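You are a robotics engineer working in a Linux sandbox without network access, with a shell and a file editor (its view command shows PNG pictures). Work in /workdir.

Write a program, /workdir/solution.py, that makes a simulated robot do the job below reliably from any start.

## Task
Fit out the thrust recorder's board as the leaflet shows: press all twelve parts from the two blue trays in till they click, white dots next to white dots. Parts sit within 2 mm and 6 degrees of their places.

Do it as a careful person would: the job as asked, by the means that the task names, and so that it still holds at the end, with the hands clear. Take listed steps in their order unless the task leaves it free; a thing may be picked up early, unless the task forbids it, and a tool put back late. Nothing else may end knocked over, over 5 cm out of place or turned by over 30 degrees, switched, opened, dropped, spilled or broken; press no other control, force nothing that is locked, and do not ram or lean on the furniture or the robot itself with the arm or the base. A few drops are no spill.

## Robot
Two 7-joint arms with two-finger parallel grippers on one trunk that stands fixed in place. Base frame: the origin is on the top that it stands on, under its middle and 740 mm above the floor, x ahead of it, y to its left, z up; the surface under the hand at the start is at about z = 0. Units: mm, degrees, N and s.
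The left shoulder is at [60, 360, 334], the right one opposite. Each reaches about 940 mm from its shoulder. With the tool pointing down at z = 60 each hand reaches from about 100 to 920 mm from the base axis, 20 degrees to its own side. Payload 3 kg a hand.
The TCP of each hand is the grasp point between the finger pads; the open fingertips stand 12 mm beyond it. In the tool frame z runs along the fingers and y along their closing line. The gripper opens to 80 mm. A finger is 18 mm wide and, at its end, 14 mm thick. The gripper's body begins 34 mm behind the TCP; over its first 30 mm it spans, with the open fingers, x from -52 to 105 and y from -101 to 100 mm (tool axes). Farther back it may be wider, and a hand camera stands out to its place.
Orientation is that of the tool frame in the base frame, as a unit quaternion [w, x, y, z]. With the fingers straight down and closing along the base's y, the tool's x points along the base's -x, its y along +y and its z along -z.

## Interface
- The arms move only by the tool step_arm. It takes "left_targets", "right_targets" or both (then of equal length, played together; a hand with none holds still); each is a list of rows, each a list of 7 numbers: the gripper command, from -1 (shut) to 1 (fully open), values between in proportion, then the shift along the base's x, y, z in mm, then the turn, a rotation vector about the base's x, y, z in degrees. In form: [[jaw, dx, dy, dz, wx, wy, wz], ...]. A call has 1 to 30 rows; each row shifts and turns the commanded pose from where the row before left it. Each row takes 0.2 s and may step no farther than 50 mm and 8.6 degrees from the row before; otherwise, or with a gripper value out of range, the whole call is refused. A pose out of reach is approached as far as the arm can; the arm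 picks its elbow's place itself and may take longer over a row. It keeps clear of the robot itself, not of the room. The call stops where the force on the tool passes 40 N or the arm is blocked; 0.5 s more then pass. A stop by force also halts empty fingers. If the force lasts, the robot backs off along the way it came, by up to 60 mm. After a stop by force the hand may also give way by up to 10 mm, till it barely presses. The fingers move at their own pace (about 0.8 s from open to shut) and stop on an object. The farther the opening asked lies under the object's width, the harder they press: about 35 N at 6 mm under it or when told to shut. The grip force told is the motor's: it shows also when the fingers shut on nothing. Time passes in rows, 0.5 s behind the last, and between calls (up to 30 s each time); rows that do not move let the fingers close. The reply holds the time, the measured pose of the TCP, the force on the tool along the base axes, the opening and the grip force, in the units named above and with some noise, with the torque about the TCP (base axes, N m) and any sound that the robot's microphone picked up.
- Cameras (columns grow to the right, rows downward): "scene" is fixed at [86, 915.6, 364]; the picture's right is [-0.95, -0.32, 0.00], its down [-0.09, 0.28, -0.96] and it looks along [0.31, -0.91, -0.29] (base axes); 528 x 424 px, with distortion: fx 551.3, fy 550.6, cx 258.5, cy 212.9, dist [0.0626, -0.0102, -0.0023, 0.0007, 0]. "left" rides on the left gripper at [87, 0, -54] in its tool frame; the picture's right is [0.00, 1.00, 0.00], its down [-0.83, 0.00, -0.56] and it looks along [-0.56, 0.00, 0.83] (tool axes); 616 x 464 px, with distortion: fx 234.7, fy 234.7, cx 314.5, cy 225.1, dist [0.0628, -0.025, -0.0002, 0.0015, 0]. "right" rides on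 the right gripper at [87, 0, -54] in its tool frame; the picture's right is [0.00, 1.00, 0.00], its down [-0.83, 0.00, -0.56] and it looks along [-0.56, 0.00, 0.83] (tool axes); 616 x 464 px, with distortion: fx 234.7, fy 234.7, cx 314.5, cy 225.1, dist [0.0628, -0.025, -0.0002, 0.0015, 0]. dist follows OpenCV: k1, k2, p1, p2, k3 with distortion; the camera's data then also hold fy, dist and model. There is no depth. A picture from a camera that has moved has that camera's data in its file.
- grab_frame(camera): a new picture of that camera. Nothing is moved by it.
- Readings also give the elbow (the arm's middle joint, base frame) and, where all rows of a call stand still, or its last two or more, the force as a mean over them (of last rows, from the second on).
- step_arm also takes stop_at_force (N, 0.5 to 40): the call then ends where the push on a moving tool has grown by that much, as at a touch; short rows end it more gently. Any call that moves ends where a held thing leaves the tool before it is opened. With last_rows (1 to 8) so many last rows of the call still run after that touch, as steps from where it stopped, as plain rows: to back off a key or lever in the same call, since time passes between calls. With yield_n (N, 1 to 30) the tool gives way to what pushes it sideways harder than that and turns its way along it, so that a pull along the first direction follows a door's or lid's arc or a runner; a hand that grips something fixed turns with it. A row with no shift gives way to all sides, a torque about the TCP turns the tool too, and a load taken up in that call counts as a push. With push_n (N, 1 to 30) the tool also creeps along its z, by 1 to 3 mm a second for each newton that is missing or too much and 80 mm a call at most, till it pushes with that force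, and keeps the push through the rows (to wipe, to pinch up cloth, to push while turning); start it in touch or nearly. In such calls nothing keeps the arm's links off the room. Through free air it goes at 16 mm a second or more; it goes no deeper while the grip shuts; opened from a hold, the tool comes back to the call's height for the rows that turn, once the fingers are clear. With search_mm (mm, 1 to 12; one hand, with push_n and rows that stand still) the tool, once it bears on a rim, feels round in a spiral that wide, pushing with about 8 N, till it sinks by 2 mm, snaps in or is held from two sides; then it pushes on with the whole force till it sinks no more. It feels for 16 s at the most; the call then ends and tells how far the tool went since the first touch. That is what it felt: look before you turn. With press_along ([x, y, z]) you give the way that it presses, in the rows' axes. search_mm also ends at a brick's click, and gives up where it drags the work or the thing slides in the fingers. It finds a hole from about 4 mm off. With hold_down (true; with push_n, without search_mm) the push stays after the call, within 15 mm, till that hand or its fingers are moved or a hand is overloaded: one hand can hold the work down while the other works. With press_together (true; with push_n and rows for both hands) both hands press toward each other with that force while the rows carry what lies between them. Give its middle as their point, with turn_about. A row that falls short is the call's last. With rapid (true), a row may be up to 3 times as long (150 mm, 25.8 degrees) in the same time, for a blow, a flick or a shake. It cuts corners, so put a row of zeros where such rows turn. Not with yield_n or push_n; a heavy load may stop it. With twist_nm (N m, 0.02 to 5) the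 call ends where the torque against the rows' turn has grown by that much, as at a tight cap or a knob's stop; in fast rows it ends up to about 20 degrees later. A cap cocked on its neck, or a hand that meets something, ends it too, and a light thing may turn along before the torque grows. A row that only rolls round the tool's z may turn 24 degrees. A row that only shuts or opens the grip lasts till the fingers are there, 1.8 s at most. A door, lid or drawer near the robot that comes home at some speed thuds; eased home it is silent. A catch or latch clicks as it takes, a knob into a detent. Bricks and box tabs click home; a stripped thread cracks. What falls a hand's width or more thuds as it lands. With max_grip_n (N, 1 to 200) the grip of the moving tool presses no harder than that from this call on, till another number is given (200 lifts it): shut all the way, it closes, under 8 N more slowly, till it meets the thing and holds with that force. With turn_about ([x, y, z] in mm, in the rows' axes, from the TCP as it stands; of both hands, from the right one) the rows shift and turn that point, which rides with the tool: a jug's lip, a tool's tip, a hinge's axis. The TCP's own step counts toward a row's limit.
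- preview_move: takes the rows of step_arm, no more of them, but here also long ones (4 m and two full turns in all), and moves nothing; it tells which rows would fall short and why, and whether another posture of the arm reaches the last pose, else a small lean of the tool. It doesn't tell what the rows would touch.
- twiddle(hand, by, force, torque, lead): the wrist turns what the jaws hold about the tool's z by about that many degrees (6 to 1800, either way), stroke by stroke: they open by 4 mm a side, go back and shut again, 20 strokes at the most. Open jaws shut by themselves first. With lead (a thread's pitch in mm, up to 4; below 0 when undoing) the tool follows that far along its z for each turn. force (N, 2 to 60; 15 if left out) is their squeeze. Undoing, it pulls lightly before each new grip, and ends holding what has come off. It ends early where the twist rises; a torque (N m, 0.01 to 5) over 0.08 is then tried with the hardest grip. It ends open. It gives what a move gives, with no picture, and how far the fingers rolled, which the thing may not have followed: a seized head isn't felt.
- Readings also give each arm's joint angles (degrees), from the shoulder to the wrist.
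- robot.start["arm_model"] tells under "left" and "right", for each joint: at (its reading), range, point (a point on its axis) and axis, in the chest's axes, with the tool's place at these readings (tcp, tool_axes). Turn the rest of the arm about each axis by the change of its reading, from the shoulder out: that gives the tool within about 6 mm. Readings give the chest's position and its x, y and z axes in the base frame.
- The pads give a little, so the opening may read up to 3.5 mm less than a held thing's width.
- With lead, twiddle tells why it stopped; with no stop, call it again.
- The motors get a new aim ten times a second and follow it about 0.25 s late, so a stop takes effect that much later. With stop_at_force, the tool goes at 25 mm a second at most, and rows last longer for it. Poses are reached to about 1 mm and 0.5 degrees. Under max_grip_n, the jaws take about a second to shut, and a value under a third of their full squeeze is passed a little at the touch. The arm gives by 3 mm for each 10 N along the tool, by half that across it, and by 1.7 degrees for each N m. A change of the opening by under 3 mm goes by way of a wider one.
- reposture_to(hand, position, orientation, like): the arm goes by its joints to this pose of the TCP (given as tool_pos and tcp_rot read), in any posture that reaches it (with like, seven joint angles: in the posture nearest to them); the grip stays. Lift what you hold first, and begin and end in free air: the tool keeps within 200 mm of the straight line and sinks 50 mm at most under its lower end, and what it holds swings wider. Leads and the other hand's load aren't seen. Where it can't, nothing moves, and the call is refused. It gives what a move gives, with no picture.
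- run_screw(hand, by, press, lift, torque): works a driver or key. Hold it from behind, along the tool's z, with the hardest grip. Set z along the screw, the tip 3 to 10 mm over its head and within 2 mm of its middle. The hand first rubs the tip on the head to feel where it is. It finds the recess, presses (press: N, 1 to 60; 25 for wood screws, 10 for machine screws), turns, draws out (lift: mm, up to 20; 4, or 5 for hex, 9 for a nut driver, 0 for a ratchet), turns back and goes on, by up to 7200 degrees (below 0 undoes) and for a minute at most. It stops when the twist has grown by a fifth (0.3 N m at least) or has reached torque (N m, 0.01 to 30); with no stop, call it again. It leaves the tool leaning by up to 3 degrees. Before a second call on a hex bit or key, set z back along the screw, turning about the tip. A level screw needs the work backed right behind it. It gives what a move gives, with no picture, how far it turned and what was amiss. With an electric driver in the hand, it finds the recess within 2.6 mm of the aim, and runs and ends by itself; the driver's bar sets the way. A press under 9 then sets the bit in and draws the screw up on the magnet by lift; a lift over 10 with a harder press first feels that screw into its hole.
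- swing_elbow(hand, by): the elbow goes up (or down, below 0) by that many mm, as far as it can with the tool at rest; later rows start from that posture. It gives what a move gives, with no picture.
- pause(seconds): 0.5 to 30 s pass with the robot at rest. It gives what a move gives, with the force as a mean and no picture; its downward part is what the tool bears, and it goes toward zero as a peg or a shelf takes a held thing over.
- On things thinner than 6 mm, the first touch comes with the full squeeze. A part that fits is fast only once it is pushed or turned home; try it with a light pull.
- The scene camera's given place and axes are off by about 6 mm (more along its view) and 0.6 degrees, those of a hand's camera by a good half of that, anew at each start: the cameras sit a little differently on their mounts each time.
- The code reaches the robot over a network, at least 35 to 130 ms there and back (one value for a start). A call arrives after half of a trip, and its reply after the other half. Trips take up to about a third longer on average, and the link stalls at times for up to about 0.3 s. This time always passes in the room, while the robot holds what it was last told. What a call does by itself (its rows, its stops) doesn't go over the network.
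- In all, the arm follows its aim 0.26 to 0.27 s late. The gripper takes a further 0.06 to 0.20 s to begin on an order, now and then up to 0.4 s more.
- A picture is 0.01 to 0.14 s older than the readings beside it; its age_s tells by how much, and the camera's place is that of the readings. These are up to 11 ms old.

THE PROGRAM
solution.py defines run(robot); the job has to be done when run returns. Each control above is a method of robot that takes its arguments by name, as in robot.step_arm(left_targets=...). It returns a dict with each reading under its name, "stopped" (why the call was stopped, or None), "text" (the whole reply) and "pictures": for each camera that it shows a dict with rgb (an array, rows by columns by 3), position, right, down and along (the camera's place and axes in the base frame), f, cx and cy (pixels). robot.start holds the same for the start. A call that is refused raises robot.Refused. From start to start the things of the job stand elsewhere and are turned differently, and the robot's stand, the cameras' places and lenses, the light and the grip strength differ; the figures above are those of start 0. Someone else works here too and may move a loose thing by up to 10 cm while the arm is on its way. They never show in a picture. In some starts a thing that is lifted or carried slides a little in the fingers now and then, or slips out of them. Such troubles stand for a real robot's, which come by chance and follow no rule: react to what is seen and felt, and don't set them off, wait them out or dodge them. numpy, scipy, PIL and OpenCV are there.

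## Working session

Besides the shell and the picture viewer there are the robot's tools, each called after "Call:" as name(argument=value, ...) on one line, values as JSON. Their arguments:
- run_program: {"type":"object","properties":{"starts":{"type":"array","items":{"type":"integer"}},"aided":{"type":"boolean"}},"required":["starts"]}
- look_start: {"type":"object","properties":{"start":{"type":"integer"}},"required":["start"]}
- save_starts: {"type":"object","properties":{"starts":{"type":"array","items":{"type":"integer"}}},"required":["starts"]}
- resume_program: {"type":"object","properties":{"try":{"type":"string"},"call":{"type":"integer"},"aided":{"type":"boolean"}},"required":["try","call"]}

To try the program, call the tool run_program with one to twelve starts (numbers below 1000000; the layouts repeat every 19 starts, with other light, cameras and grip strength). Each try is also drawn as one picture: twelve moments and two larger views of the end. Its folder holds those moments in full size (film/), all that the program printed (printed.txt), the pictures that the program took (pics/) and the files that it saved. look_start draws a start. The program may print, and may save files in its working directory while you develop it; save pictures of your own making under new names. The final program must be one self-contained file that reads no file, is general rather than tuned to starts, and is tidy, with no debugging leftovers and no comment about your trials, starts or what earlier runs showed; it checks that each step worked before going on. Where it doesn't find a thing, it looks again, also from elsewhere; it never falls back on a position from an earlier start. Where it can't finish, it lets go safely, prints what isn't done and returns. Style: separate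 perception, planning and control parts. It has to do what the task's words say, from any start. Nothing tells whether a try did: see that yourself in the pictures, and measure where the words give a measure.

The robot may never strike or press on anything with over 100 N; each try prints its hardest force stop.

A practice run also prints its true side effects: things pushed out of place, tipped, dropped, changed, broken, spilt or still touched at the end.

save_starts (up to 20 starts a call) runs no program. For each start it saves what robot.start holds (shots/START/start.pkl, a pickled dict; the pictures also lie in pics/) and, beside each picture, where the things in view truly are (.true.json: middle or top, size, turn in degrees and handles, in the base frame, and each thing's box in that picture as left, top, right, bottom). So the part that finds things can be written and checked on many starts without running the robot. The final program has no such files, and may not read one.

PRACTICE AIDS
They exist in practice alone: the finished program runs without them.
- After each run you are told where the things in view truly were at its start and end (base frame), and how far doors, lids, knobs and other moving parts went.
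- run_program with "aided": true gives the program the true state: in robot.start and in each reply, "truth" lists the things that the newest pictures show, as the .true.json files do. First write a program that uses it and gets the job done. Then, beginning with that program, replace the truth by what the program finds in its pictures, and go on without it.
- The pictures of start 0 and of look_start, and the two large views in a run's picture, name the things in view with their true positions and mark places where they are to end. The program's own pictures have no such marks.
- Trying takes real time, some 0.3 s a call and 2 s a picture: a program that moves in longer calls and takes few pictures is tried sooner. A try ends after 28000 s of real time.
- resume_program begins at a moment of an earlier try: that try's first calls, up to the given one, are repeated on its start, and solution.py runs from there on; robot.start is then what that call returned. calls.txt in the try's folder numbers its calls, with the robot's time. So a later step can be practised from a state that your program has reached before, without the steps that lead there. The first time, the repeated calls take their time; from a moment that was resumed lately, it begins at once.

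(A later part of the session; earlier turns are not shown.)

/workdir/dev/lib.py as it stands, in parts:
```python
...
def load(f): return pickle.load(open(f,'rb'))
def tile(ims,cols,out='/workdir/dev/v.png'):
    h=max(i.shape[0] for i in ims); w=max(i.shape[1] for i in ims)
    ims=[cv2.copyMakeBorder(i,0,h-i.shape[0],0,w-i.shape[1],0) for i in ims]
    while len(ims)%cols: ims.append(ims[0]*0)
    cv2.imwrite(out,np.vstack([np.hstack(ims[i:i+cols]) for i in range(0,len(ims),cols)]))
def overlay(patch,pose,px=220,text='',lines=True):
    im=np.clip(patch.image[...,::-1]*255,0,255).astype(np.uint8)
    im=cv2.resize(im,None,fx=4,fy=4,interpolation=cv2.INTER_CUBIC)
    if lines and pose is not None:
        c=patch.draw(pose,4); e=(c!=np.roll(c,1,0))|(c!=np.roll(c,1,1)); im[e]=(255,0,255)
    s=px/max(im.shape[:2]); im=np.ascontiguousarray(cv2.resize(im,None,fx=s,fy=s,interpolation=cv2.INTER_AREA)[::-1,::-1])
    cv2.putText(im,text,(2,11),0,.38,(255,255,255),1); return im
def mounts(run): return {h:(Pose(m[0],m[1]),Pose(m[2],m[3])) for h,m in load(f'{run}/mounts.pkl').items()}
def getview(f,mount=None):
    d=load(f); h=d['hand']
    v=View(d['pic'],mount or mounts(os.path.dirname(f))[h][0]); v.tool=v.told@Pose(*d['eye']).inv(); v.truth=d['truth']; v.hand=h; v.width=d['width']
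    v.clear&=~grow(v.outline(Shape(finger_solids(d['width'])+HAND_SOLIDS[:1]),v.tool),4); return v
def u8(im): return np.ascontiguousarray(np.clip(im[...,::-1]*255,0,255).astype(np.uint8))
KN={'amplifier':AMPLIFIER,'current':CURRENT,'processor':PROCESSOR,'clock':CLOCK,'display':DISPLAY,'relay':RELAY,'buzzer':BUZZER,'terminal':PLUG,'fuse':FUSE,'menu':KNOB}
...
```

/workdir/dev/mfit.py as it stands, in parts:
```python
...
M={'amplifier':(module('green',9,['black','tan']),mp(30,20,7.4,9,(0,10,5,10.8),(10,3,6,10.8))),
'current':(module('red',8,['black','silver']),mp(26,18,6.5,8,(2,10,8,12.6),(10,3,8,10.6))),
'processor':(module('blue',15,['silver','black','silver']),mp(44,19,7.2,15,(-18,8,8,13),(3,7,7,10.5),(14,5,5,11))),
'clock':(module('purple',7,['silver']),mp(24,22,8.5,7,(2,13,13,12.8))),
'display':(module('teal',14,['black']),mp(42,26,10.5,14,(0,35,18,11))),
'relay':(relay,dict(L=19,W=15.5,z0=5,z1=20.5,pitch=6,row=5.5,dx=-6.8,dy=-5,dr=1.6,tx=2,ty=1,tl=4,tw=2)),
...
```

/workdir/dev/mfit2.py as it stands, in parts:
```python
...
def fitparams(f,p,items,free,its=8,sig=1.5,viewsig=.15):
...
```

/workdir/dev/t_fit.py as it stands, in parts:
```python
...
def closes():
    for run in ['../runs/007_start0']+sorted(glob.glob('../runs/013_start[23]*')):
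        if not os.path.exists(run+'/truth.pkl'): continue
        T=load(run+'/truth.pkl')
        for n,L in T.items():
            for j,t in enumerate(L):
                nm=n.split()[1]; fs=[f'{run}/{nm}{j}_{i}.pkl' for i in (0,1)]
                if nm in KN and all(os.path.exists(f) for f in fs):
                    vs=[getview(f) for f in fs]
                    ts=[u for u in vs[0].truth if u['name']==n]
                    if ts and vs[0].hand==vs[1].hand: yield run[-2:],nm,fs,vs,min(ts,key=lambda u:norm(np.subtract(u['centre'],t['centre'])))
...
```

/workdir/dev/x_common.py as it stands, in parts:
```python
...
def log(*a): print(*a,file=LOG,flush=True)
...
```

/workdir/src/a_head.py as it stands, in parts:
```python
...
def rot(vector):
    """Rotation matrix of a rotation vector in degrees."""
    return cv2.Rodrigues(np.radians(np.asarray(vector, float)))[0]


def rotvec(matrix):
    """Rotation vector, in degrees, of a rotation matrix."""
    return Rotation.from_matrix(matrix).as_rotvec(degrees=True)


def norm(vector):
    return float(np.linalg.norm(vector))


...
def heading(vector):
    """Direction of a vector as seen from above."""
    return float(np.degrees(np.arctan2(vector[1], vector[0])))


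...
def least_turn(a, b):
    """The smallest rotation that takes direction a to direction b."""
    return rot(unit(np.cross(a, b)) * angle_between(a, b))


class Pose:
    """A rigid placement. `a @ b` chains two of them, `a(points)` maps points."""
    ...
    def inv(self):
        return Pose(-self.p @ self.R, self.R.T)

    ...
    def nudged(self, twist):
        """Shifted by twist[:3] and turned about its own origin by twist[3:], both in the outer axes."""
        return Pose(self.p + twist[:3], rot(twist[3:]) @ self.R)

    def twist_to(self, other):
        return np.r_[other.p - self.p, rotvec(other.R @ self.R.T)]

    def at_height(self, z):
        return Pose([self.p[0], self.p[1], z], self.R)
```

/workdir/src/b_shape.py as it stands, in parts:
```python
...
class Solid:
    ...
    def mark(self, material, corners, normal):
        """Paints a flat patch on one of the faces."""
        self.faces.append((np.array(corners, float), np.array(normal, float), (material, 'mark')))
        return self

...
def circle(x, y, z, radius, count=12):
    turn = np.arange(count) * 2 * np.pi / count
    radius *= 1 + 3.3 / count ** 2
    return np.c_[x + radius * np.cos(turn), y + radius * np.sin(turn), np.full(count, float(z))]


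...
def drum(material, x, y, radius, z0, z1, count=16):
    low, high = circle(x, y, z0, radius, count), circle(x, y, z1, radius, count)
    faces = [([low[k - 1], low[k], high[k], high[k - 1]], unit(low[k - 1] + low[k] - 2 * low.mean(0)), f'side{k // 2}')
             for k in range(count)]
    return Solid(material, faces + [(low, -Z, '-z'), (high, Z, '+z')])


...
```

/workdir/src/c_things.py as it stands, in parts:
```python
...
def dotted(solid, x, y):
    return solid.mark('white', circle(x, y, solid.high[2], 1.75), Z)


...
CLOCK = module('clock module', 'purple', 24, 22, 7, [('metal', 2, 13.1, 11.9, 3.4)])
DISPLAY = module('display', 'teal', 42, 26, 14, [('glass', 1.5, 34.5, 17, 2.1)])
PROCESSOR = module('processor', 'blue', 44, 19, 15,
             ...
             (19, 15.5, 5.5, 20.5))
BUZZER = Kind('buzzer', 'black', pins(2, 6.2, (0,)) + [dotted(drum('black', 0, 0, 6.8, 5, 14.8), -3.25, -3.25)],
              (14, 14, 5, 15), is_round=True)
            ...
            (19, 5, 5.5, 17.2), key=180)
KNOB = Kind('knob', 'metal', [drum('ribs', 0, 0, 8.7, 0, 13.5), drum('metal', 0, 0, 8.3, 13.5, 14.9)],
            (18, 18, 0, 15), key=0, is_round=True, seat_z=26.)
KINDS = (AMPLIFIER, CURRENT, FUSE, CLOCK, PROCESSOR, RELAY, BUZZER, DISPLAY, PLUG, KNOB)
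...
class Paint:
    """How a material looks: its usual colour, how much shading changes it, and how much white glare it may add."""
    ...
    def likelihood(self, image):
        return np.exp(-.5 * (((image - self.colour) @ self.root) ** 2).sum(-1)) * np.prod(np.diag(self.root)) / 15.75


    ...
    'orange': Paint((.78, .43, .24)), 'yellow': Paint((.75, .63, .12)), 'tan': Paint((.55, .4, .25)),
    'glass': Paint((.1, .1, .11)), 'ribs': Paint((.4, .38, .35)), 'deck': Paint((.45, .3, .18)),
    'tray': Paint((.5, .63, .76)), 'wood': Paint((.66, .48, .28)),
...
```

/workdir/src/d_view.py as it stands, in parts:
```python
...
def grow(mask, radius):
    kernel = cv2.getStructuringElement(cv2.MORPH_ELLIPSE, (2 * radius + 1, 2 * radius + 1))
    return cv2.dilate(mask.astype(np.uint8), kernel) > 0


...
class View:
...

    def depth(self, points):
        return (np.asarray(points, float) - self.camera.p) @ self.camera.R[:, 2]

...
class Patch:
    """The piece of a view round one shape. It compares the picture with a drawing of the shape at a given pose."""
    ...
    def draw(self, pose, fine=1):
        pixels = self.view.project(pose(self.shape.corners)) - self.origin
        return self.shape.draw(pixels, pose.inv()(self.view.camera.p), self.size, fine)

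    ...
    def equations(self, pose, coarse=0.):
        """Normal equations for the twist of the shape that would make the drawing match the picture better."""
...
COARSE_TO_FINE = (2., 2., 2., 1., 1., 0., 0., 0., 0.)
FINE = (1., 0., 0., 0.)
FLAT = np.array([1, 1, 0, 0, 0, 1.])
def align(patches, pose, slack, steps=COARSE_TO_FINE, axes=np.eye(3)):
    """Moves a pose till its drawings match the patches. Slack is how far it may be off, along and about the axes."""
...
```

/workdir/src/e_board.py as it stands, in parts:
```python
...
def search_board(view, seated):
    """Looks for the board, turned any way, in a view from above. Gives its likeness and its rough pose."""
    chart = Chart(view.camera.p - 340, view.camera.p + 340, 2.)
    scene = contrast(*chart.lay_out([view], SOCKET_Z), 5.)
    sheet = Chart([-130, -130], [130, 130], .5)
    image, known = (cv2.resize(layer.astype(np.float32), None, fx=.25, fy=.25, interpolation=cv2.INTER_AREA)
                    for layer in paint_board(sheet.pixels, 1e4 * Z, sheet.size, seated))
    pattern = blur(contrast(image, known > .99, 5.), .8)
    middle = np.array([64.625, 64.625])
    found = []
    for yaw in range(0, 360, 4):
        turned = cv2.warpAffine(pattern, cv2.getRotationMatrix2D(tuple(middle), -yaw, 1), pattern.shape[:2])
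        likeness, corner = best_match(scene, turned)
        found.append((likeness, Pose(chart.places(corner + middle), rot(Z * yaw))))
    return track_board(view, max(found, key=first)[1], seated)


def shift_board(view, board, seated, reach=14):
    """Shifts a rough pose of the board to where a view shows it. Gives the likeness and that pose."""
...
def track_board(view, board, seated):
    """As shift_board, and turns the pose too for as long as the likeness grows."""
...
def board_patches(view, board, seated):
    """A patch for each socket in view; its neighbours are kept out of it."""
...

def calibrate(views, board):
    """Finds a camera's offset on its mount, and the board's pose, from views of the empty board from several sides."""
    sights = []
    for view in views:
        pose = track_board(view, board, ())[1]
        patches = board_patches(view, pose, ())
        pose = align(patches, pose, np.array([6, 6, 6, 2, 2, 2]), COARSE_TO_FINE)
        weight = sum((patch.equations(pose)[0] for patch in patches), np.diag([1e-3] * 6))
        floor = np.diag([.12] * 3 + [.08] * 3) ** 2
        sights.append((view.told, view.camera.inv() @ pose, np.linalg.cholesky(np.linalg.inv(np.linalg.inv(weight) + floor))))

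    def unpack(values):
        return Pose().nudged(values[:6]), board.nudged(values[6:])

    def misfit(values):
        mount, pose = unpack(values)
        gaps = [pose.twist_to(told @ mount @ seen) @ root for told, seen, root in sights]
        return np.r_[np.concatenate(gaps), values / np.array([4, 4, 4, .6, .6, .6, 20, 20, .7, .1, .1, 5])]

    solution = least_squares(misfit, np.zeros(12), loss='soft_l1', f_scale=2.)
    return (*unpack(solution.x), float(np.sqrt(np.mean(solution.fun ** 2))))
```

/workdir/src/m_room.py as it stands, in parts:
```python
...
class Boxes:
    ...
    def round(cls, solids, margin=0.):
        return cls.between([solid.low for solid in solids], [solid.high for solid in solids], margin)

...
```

```bash
cd /workdir/dev; export OMP_NUM_THREADS=1 OPENBLAS_NUM_THREADS=1; python3 - <<'E'
from lib import *
ims=[]
for run,h in (('23','right'),('27','right'),('29','left')):
    run='../runs/013_start'+run; print(open(run+'/log.txt').readline().strip())
    b=max((search_board(getview(f'{run}/survey_{k}_0.pkl',Pose()),()) for k in ('left','right')),key=first)[1]
    for f in sorted(glob.glob(f'{run}/cal_{h}*.pkl')):
        v=getview(f,Pose()); l,p=track_board(v,b,()); l2,p2=search_board(v,()); q=align(board_patches(v,p,()),p,np.array([6,6,6,2,2,2]))
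        print(' ',round(l,2),b.twist_to(p)[[0,1,5]],round(l2,2),b.twist_to(p2)[[0,1,5]],b.twist_to(q),[t['centre'] for t in v.truth if 'board' in t['name']])
        if l<.3: ims.append(u8(v.rgb*(.5+.5*v.clear[...,None]))[::-1,::-1])
if ims: tile(ims[:2],2)
E
```

```text
board 0.5067750844959376 [362.39  39.19   0.  ] -90.79999999999998
  0.14 [-3.64  2.99  1.2 ] 0.15 [-1.11  3.95 -1.2 ] [-3.17  0.13 -7.57  1.27  1.72  1.08] [[365.0, 40.0, 18.0]]
  0.37 [-1.82 -3.63  0.  ] 0.27 [-3.34 -6.35  0.  ] [ 4.89  1.78 -9.46 -0.11  0.08  0.69] [[365.0, 40.0, 18.0]]
  0.23 [-2.71  1.84  0.  ] 0.2 [-3.42  2.9   0.  ] [-2.05  0.43 -5.95  0.5   4.65  0.32] [[365.0, 40.0, 18.0]]
  0.25 [-6.1  -3.76  0.  ] 0.23 [-6.17 -4.65  0.  ] [-2.62 -0.33 -7.99 -1.43 -0.72  0.03] [[365.0, 40.0, 18.0]]
  0.31 [-3.37 -0.05  0.  ] 0.25 [-4.11 -2.1   1.2 ] [ 2.45  2.88 -9.93 -0.18 -0.1   0.6 ] [[365.0, 40.0, 18.0]]
  0.17 [-1.67 -3.57  0.  ] 0.14 [-1.54 -4.03  0.  ] [-0.64 -0.62 -5.12 -2.81  0.83  0.26] [[365.0, 40.0, 18.0]]
board 0.4751776590433662 [360.05 -70.62   0.  ] -93.6
  0.22 [-2.99 -1.42  0.  ] 0.22 [-3.23 -1.86  0.  ] [-2.36 -3.2  -5.97  0.36  0.8  -0.52] [[362.0, -73.0, 18.0]]
  0.44 [-1.53 -5.19  0.  ] 0.34 [ 42.86  22.59 178.8 ] [ 2.67 -2.07 -6.98  0.06  0.81 -0.39] [[362.0, -73.0, 18.0]]
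  0.3 [-1.17  0.75  0.  ] 0.28 [-1.92  0.97 -1.2 ] [ 0.65 -0.27 -7.07  0.49 -0.18 -0.51] [[362.0, -73.0, 18.0]]
  0.36 [-3.89 -2.87 -1.2 ] 0.34 [-3.62 -3.47 -1.2 ] [-1.33 -1.02 -5.95  0.4   0.24 -0.6 ] [[362.0, -73.0, 18.0]]
  0.39 [-1.79 -2.66  0.  ] 0.26 [-3.49 -5.89  1.6 ] [ 1.84 -2.42 -7.43 -0.38  0.66 -0.5 ] [[362.0, -73.0, 18.0]]
  0.3 [ 1.22 -5.3   0.  ] 0.21 [ 0.99 -7.47  0.  ] [ 1.77 -4.51 -5.52 -1.05  1.46 -0.61] [[362.0, -73.0, 18.0]]
board 0.38886041376327973 [393.75 -14.15   0.  ] -86.79999999999998
  0.19 [2.96 7.97 0.  ] 0.18 [3.07 7.9  0.  ] [-0.3   6.96 -6.85  0.15 -0.53  0.09] [[392.0, -9.0, 18.0]]
  0.5 [-0.81  3.02  0.  ] 0.44 [-1.84  3.71 -1.2 ] [ 3.1   5.56 -5.25  0.2  -0.02  0.27] [[392.0, -9.0, 18.0]]
  0.23 [0.68 3.51 0.  ] 0.19 [0.47 4.23 1.2 ] [ 0.75  3.06 -4.58  0.09  2.49  0.22] [[392.0, -9.0, 18.0]]
  0.41 [-1.47  3.7   0.  ] 0.39 [-1.59  3.22  0.  ] [ 1.11  6.25 -6.46  0.1  -0.43  0.12] [[392.0, -9.0, 18.0]]
  0.41 [-2.64  5.64  0.  ] 0.38 [-3.2   7.05 -0.  ] [ 1.23  7.51 -6.26  0.13  0.19  0.18] [[392.0, -9.0, 18.0]]
  0.23 [-4.14  3.92 -0.  ] 0.24 [-4.43  4.32  0.  ] [-2.19  6.77 -6.2   0.25  0.14  0.16] [[392.0, -9.0, 18.0]]
```

```bash
cd /workdir; python3 - <<'E'
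p='/workdir/src/e_board.py'; s=open(p).read()
s=s.replace('''    return track_board(view, max(found, key=first)[1], seated)
''','''    best = max(found, key=first)[1]
    rival = max((one for one in found if norm(best.twist_to(one[1])[3:]) > 30), key=first)[1]
    return max((track_board(view, pose, seated) for pose in (best, rival)), key=first)
''')
a=s.index('def calibrate')
s=s[:a]+'''def calibrate(views, board):
    """Finds a camera's offset on its mount, and the board's pose, from views of the empty board from several sides.

    Gives the mount, the board's pose and how badly the views disagree (about 1 when all is well).
    """
    def likeness(depth):
        return sum(shift_board(view.mounted(Pose(depth * Z)), board, ())[0] for view in views[:3])

    mount = Pose(max(range(-12, 13, 3), key=likeness) * Z)
    for steps in (COARSE_TO_FINE[1:-2], FINE):
        sights = [sight_board(view.mounted(mount), board, steps) for view in views]

        def misfit(values):
            offset, pose = Pose().nudged(values[:6]), Pose(board.p * FLAT[:3], rot(Z * heading(board.R[:, 0]))).nudged(values[6:])
            gaps = [pose.twist_to(view.told @ offset @ seen) @ root for view, (seen, root) in zip(views, sights)]
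            return np.r_[np.concatenate(gaps), values / np.array([4, 4, 6, .6, .6, .6, 20, 20, .7, .1, .1, 5])]

        solution = least_squares(misfit, np.zeros(12), loss='soft_l1', f_scale=2.)
        mount = Pose().nudged(solution.x[:6])
        board = Pose(board.p * FLAT[:3], rot(Z * heading(board.R[:, 0]))).nudged(solution.x[6:])
    return mount, board, float(np.sqrt(np.mean(solution.fun ** 2)))


def sight_board(view, board, steps):
    """The empty board's pose in the camera's frame by one view alone, and the weights that this pose deserves."""
    pose = track_board(view, board, ())[1] if len(steps) > len(FINE) else board
    patches = board_patches(view, pose, ())
    pose = align(patches, pose, np.array([6, 6, 6, 2, 2, 2]), steps)
    weight = sum((patch.equations(pose)[0] for patch in patches), 1e-3 * np.eye(6))
    doubt = np.linalg.inv(weight) + np.diag([.12] * 3 + [.08] * 3) ** 2
    return view.camera.inv() @ pose, np.linalg.cholesky(np.linalg.inv(doubt))
'''
open(p,'w').write(s)
p='/workdir/src/d_view.py'; s=open(p).read()
s=s.replace('''    def depth(self, points):''','''    def mounted(self, mount):
        """The same view, with the camera at another place on its mount."""
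        view = copy.copy(self)
        view.camera = self.told @ mount
        return view

    def depth(self, points):''')
open(p,'w').write(s)
E
cd dev; export OMP_NUM_THREADS=1 OPENBLAS_NUM_THREADS=1; cat > t_cal.py <<'E'
from lib import *
for run in sys.argv[1:]:
    F=[search_board(getview(f'{run}/survey_{k}_0.pkl',Pose()),()) for k in ('left','right')]; b=max(F,key=first)[1]; out={}
    for h in ('left','right'):
        vs=[getview(f,Pose()) for f in sorted(glob.glob(run+f'/cal_{h}*.pkl'))]; t0=time.time()
        m,B,r=calibrate(vs,b); print(run[-2:],h[0],m.p,rotvec(m.R),B.p,round(heading(B.R[:,0]),2),round(r,2),round(time.time()-t0),round(min(shift_board(v.mounted(m),B,())[0] for v in vs),2),flush=True)
        out[h]=(m.p,m.R,B.p,B.R)
    pickle.dump(out,open(run+'/mounts.pkl','wb'))
E
python3 t_cal.py ../runs/007_start{0,4} ../runs/013_start{20,21} > a.log & python3 t_cal.py ../runs/013_start{22,23,27,29,33} > b.log; wait; cat a.log b.log; sed -i "s#\['../runs/007_start0'\]#['../runs/007_start0','../runs/007_start4']#" t_fit.py; python3 t_fit.py | head -10
```

```text
t0 l [ 0.7  -1.    0.42] [ 0.19 -0.11 -0.02] [354.77   2.67  -0.74] -94.22 0.95 14 0.43
t0 r [-0.64  0.2   3.67] [-0.24 -0.24  0.03] [355.72   3.7   -0.28] -94.18 1.08 11 0.42
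t4 l [ 2.06 -4.61  3.41] [0.39 0.16 0.35] [365.67  39.16  -0.77] -90.11 0.99 11 0.41
t4 r [2.06 0.08 0.83] [-0.12  0.02 -0.16] [365.04  40.02  -0.34] -90.07 1.06 11 0.45
20 l [ 2.13 -1.93 -3.45] [-0.07  0.25 -0.04] [338.06 -79.09  -0.43] -3.01 0.86 11 0.44
20 r [ 0.38 -0.32 -0.56] [-0.34  0.06  0.07] [337.91 -80.74  -0.19] -3.09 0.74 10 0.43
21 l [ 0.35 -1.3  -5.31] [-0.25  0.05 -0.31] [355.71   7.08  -0.71] -90.76 0.95 10 0.42
21 r [-0.33  2.74  4.88] [ 0.08 -0.25 -0.  ] [354.17   6.78  -0.26] -90.69 0.81 11 0.47
22 l [ 1.18  1.38 -4.63] [-0.67  0.12  0.18] [336.78 -71.81  -0.62] -83.56 0.93 17 0.38
22 r [-4.36  0.07  5.42] [ 0.1   0.15 -0.47] [337.94 -72.78  -0.51] -83.63 1.01 10 0.42
23 l [0.34 0.42 0.72] [ 0.    0.26 -0.37] [364.27  41.42  -1.1 ] -89.98 1.05 10 0.43
23 r [-0.33  3.26 -9.78] [ 0.18  0.15 -0.16] [364.88  39.74  -0.34] -89.93 1.07 10 0.46
27 l [ 0.15  5.32 -0.17] [ 0.09 -0.29  0.36] [363.52 -72.34  -0.66] -94.08 1.03 11 0.44
27 r [ 1.23  2.68 -5.83] [-0.54 -0.27 -0.31] [362.16 -72.59  -0.18] -93.94 0.94 10 0.47
29 l [-1.33  1.03 -5.97] [ 0.08 -0.39  0.02] [393.13  -9.84  -0.62] -86.78 1.01 10 0.43
29 r [ 3.05 -3.62 -2.58] [-0.07  0.1   0.46] [391.75  -8.82  -0.47] -86.87 0.98 10 0.44
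33 l [-0.84 -0.96  0.21] [ 0.04 -0.44  0.07] [366.14  91.26  -0.93] -90.15 0.95 10 0.43
33 r [ 1.12 -0.    6.32] [-0.1  -0.34 -0.2 ] [364.63  90.18  -0.36] -89.99 0.74 11 0.43
amplifier 17 [-0.08  0.09  0.21] [1.05 0.7  0.38]
current 9 [0.15 0.34 0.25] [0.8  0.44 0.26]
processor 7 [0.27 0.36 0.06] [0.86 0.87 0.43]
clock 8 [ 0.39  0.73 -0.01] [0.8  1.04 0.36]
display 7 [ 0.04  0.25 -1.09] [1.27 0.83 0.45]
relay 9 [0.26 0.46 0.19] [0.69 0.76 0.34]
buzzer 8 [ 0.3   0.13 -1.02] [1.05 0.91 0.51]
terminal 17 [-0.03 -0.08 -0.48] [0.81 2.11 0.57]
fuse 9 [ 0.39  0.01 -0.01] [1.03 0.78 0.63]
menu 8 [-0.64  0.47 -1.03] [0.63 0.64 0.86]
```

```bash
cd /workdir/dev; export OMP_NUM_THREADS=1 OPENBLAS_NUM_THREADS=1; python3 - <<'E'
from lib import *
F=load('closefits.pkl'); ims=[]
for nm,cnt in (('display',2),('buzzer',2),('menu',2)):
    for run,n,fs,t,p,R in [f for f in F if f[1]==nm][2:2+cnt]:
        for f in fs:
            q=Patch(getview(f),KN[nm].shape,Pose(p,R),6); ims+=[overlay(q,Pose(p,R),160,lines=False),overlay(q,Pose(p,R),160)]
tile(ims,8)
E
```

```text
(no output)
```

View /workdir/dev/v.png

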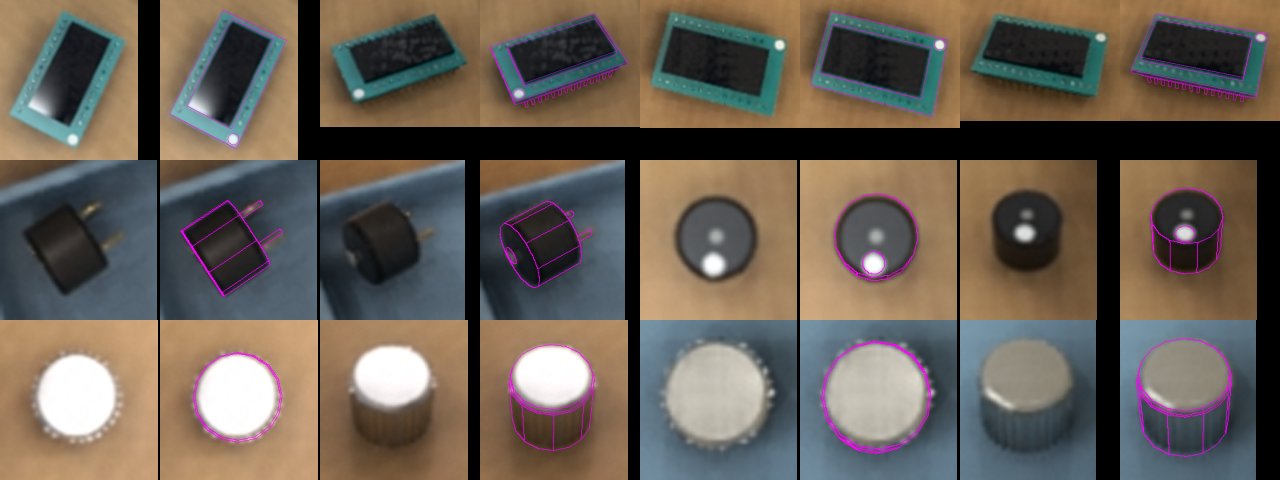

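```bash
cd /workdir/dev; export OMP_NUM_THREADS=1 OPENBLAS_NUM_THREADS=1; cat > mfit3.py <<'E'
from mfit2 import *
F=load('closefits.pkl'); old=load('parts_fit.pkl')
for nm in sys.argv[1:]:
    f,p=M[nm]; p={**p,**old.get(nm,{})}; items=[]
    if nm=='display': p.update(L=42,W=26,z1=7.5,z2=9.1,x0=1,l0=33,w0=15.5,h0=11,dx=-18.6,dy=-10.6,row=10.5)
    sh=f(p)
    for run,n,fs,t,pp,R in F:
        if n!=nm or len(items)>=7 or (t['tilt']>0 and nm!='terminal') or t['foot_top_z'][0] not in (0,4): continue
        vs=[getview(g) for g in fs]; z=t['foot_top_z'][0]+mounts(os.path.dirname(fs[0]))[vs[0].hand][1].p[2]
        pose=Pose(pp,R)
        if t['tilt']==0: pose=Pose([pp[0],pp[1],z],rot(Z*heading(R[:,0]))); slack=np.array([3,3,.001,.001,.001,3])
        else: pose=Pose(pp,least_turn(R[:,1],Z*np.sign(R[2,1]))@R).at_height(z+6); slack=np.array([3,3,.001,.001,.001,3])
        items.append([pose,[Patch(v,sh,pose) for v in vs],slack])
    fixed={'z0','px','pitch','hl','row'} if 'z2' in p and 'hl' in p else set()
    q=fitparams(f,p,items,[k for k in p if k not in fixed and not (k[0]=='y' and len(k)==2)],its=7,viewsig=.3)
    print(nm,len(items),' '.join(f'{k}={v:.1f}' for k,v in q.items() if k not in fixed),flush=True)
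E
(timeout 560 python3 mfit3.py display buzzer menu relay fuse terminal > a.log 2>&1 &  timeout 560 python3 mfit3.py processor amplifier current clock > b.log 2>&1; wait); cat a.log b.log
```

```text
display 7 L=41.7 W=25.9 z1=8.3 z2=9.5 dx=-18.4 dy=-10.6 dr=1.7 x0=1.6 y0=0.0 l0=33.5 w0=15.7 h0=12.0
buzzer 7 r=6.8 z0=5.7 z1=15.2 pitch=6.9 dx=-3.5 dy=-3.0 dr=1.8 hr=1.2
menu 7 r=8.3 r2=8.1 z0=12.2 z1=14.5
relay 7 L=18.6 W=15.3 z0=6.3 z1=20.7 pitch=6.5 row=5.4 dx=-6.5 dy=-4.8 dr=1.7 tx=1.8 ty=2.0 tl=4.1 tw=1.7
fuse 3 L=18.0 W=3.8 z0=6.2 z1=15.5 z2=17.0 L2=19.1 W2=5.0 bx=4.5 bl=5.4
terminal 7 L=20.7 W=11.6 z0=5.0 z1=19.9 pitch=5.3 py=0.3 dx=-9.1 dy=-3.2 dr=1.5 sy=1.2 sr=1.9 hz=10.9 hl=1.6 hh=2.2
processor 7 L=43.8 W=19.0 z1=8.1 z2=9.5 dx=-19.6 dy=-7.4 dr=1.7 x0=-17.5 y0=0.0 l0=8.3 w0=7.9 h0=13.5 x1=3.0 y1=0.0 l1=6.9 w1=6.8 h1=10.6 x2=12.9 y2=0.0 l2=3.9 w2=5.0 h2=11.5
amplifier 7 L=29.6 W=19.7 z1=7.6 z2=9.8 dx=-12.6 dy=-7.6 dr=1.7 x0=0.0 y0=0.0 l0=9.9 w0=5.0 h0=11.6 x1=10.0 y1=0.0 l1=3.1 w1=6.0 h1=11.5
current 7 L=25.9 W=17.8 z1=8.2 z2=9.7 dx=-10.5 dy=-6.7 dr=1.7 x0=2.4 y0=0.0 l0=10.6 w0=8.4 h0=12.9 x1=10.0 y1=0.0 l1=3.1 w1=8.1 h1=11.3
clock 6 L=23.9 W=22.0 z1=8.2 z2=9.4 dx=-9.5 dy=-8.6 dr=1.7 x0=2.0 y0=0.0 l0=12.7 w0=11.4 h0=12.6
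```

```bash
cd /workdir; python3 - <<'E'
p='/workdir/src/c_things.py'; s=open(p).read()
s=s.replace("[('glass', 1.5, 34.5, 17, 2.1)]","[('glass', 1.6, 33.5, 15.7, 2.3)]")
s=s.replace("[dotted(drum('black', 0, 0, 6.8, 5, 14.8), -3.25, -3.25)]","[dotted(drum('black', 0, 0, 6.8, 5.3, 14.9), -3.25, -3.25).mark(\n    'metal', circle(0, 0, 14.9, 1.2), Z)]")
s=s.replace("[drum('ribs', 0, 0, 8.7, 0, 13.5), drum('metal', 0, 0, 8.3, 13.5, 14.9)]","[drum('ribs', 0, 0, 8.5, 0, 12.6), drum('cap', 0, 0, 8.1, 12.6, 14.6)]").replace("(18, 18, 0, 15), key=0","(17, 17, 0, 14.6), key=0")
s=s.replace("'glass': Paint(","'cap': Paint((.7, .7, .68)), 'glass': Paint(")
open(p,'w').write(s)
E
cd dev; export OMP_NUM_THREADS=1 OPENBLAS_NUM_THREADS=1; cat > col2.py <<'E'
from lib import *
F=load('closefits.pkl'); S={}
def light(im):
    r,g,b=np.moveaxis(im+1e-3,-1,0)
    w=(r/g>1.17)&(r/g<1.55)&(b/g<.8)&(b/g>.5); t=(b/r>1.25)&(b/r<1.9)&(g/r>1.12)&(b>1.04*g)
    return np.percentile(np.r_[g[w]/.5,g[t]/.68],65),w,t
for run,n,fs,t,p,R in F:
    if t['tilt']>20 and n!='terminal' and run=='29': continue
    for f in fs:
        q=Patch(getview(f),KN[n].shape,Pose(p,R),16); L,w,tr=light(q.image[q.clear]); im=q.image/L
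        c=q.draw(Pose(p,R)); mats=np.array(['']+q.shape.materials)[c]
        for m in set(q.shape.materials):
            k=mats==m; k=(cv2.erode(k.astype(np.uint8),np.ones((3,3)))>0) if m not in('gold',) else k
            S.setdefault(m,[]).append(im[k&q.clear])
        bg=im[~grow(c>0,2)&q.clear]; S.setdefault('tray' if False else 'bg',[]).append(bg[::3])
bg=np.vstack(S.pop('bg')); S['tray']=[bg[bg[:,2]>bg[:,0]*1.1]]; S['wood']=[bg[bg[:,2]<bg[:,0]*.75]]; print('other',1-(len(S['tray'][0])+len(S['wood'][0]))/len(bg))
pickle.dump({m:np.vstack(v) for m,v in S.items()},open('colours.pkl','wb'))
from scipy.optimize import minimize
for m,v in S.items():
    d=np.vstack(v); d=d[np.random.RandomState(0).permutation(len(d))[:5000]]
    def nll(x): return -np.log(Paint(x[:3],*abs(x[3:])).likelihood(d)+.03).mean()
    r=minimize(nll,np.r_[np.median(d,0),.25,.05,.07],method='Powell')
    print(m,len(np.vstack(v)),r.x[:3],abs(r.x[3:]).round(3).tolist(),round(r.fun,2),'lum',np.percentile(d.mean(1),[2,15,50,85,98]))
E
python3 col2.py
```

```text
other 0.010958794817510165
white 2859 [0.91 0.88 0.85] [0.143, 0.0, 0.039] -3.52 lum [0.42 0.75 0.88 1.01 1.11]
metal 12619 [0.77 0.74 0.73] [0.097, 0.219, 0.026] -3.7 lum [0.21 0.48 0.75 0.99 1.25]
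blue 23058 [0.26 0.34 0.59] [0.148, 0.073, 0.0] -5.32 lum [0.26 0.33 0.4  0.46 0.59]
gold 5572 [0.36 0.33 0.24] [0.325, 0.073, 0.196] -2.61 lum [0.12 0.19 0.29 0.46 0.63]
black 17690 [0.24 0.23 0.22] [0.015, 0.062, 0.068] -5.28 lum [0.09 0.16 0.23 0.3  0.34]
tan 1512 [0.64 0.53 0.35] [0.192, 0.04, 0.042] -4.37 lum [0.22 0.38 0.53 0.6  0.68]
green 80036 [0.29 0.54 0.33] [0.19, 0.059, 0.05] -4.57 lum [0.16 0.29 0.39 0.47 0.54]
red 12909 [0.62 0.27 0.25] [0.203, 0.154, 0.0] -4.25 lum [0.23 0.3  0.39 0.52 0.8 ]
glass 22046 [0.14 0.14 0.15] [0.047, 0.066, 0.0] -5.54 lum [0.05 0.1  0.14 0.29 0.65]
teal 15815 [0.27 0.5  0.49] [0.229, 0.132, 0.0] -4.03 lum [0.26 0.35 0.43 0.53 0.64]
orange 21188 [0.84 0.44 0.24] [0.24, 0.101, 0.0] -4.09 lum [0.27 0.36 0.56 0.62 0.67]
yellow 8759 [0.86 0.72 0.23] [0.25, 0.126, 0.0] -3.72 lum [0.2  0.47 0.62 0.67 0.77]
cap 9727 [0.71 0.68 0.63] [0.003, 0.207, 0.021] -4.49 lum [0.35 0.47 0.63 0.98 1.05]
ribs 2623 [0.35 0.26 0.16] [0.146, 0.01, 0.0] -3.56 lum [0.19 0.22 0.28 0.34 0.4 ]
purple 12297 [0.39 0.29 0.49] [0.113, 0.072, 0.047] -4.94 lum [0.22 0.32 0.39 0.48 0.56]
tray 163188 [0.52 0.64 0.73] [0.19, 0.069, 0.0] -5.49 lum [0.28 0.47 0.64 0.73 0.84]
wood 183917 [0.62 0.47 0.31] [0.187, 0.048, 0.0] -5.69 lum [0.23 0.38 0.48 0.54 0.61]
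```

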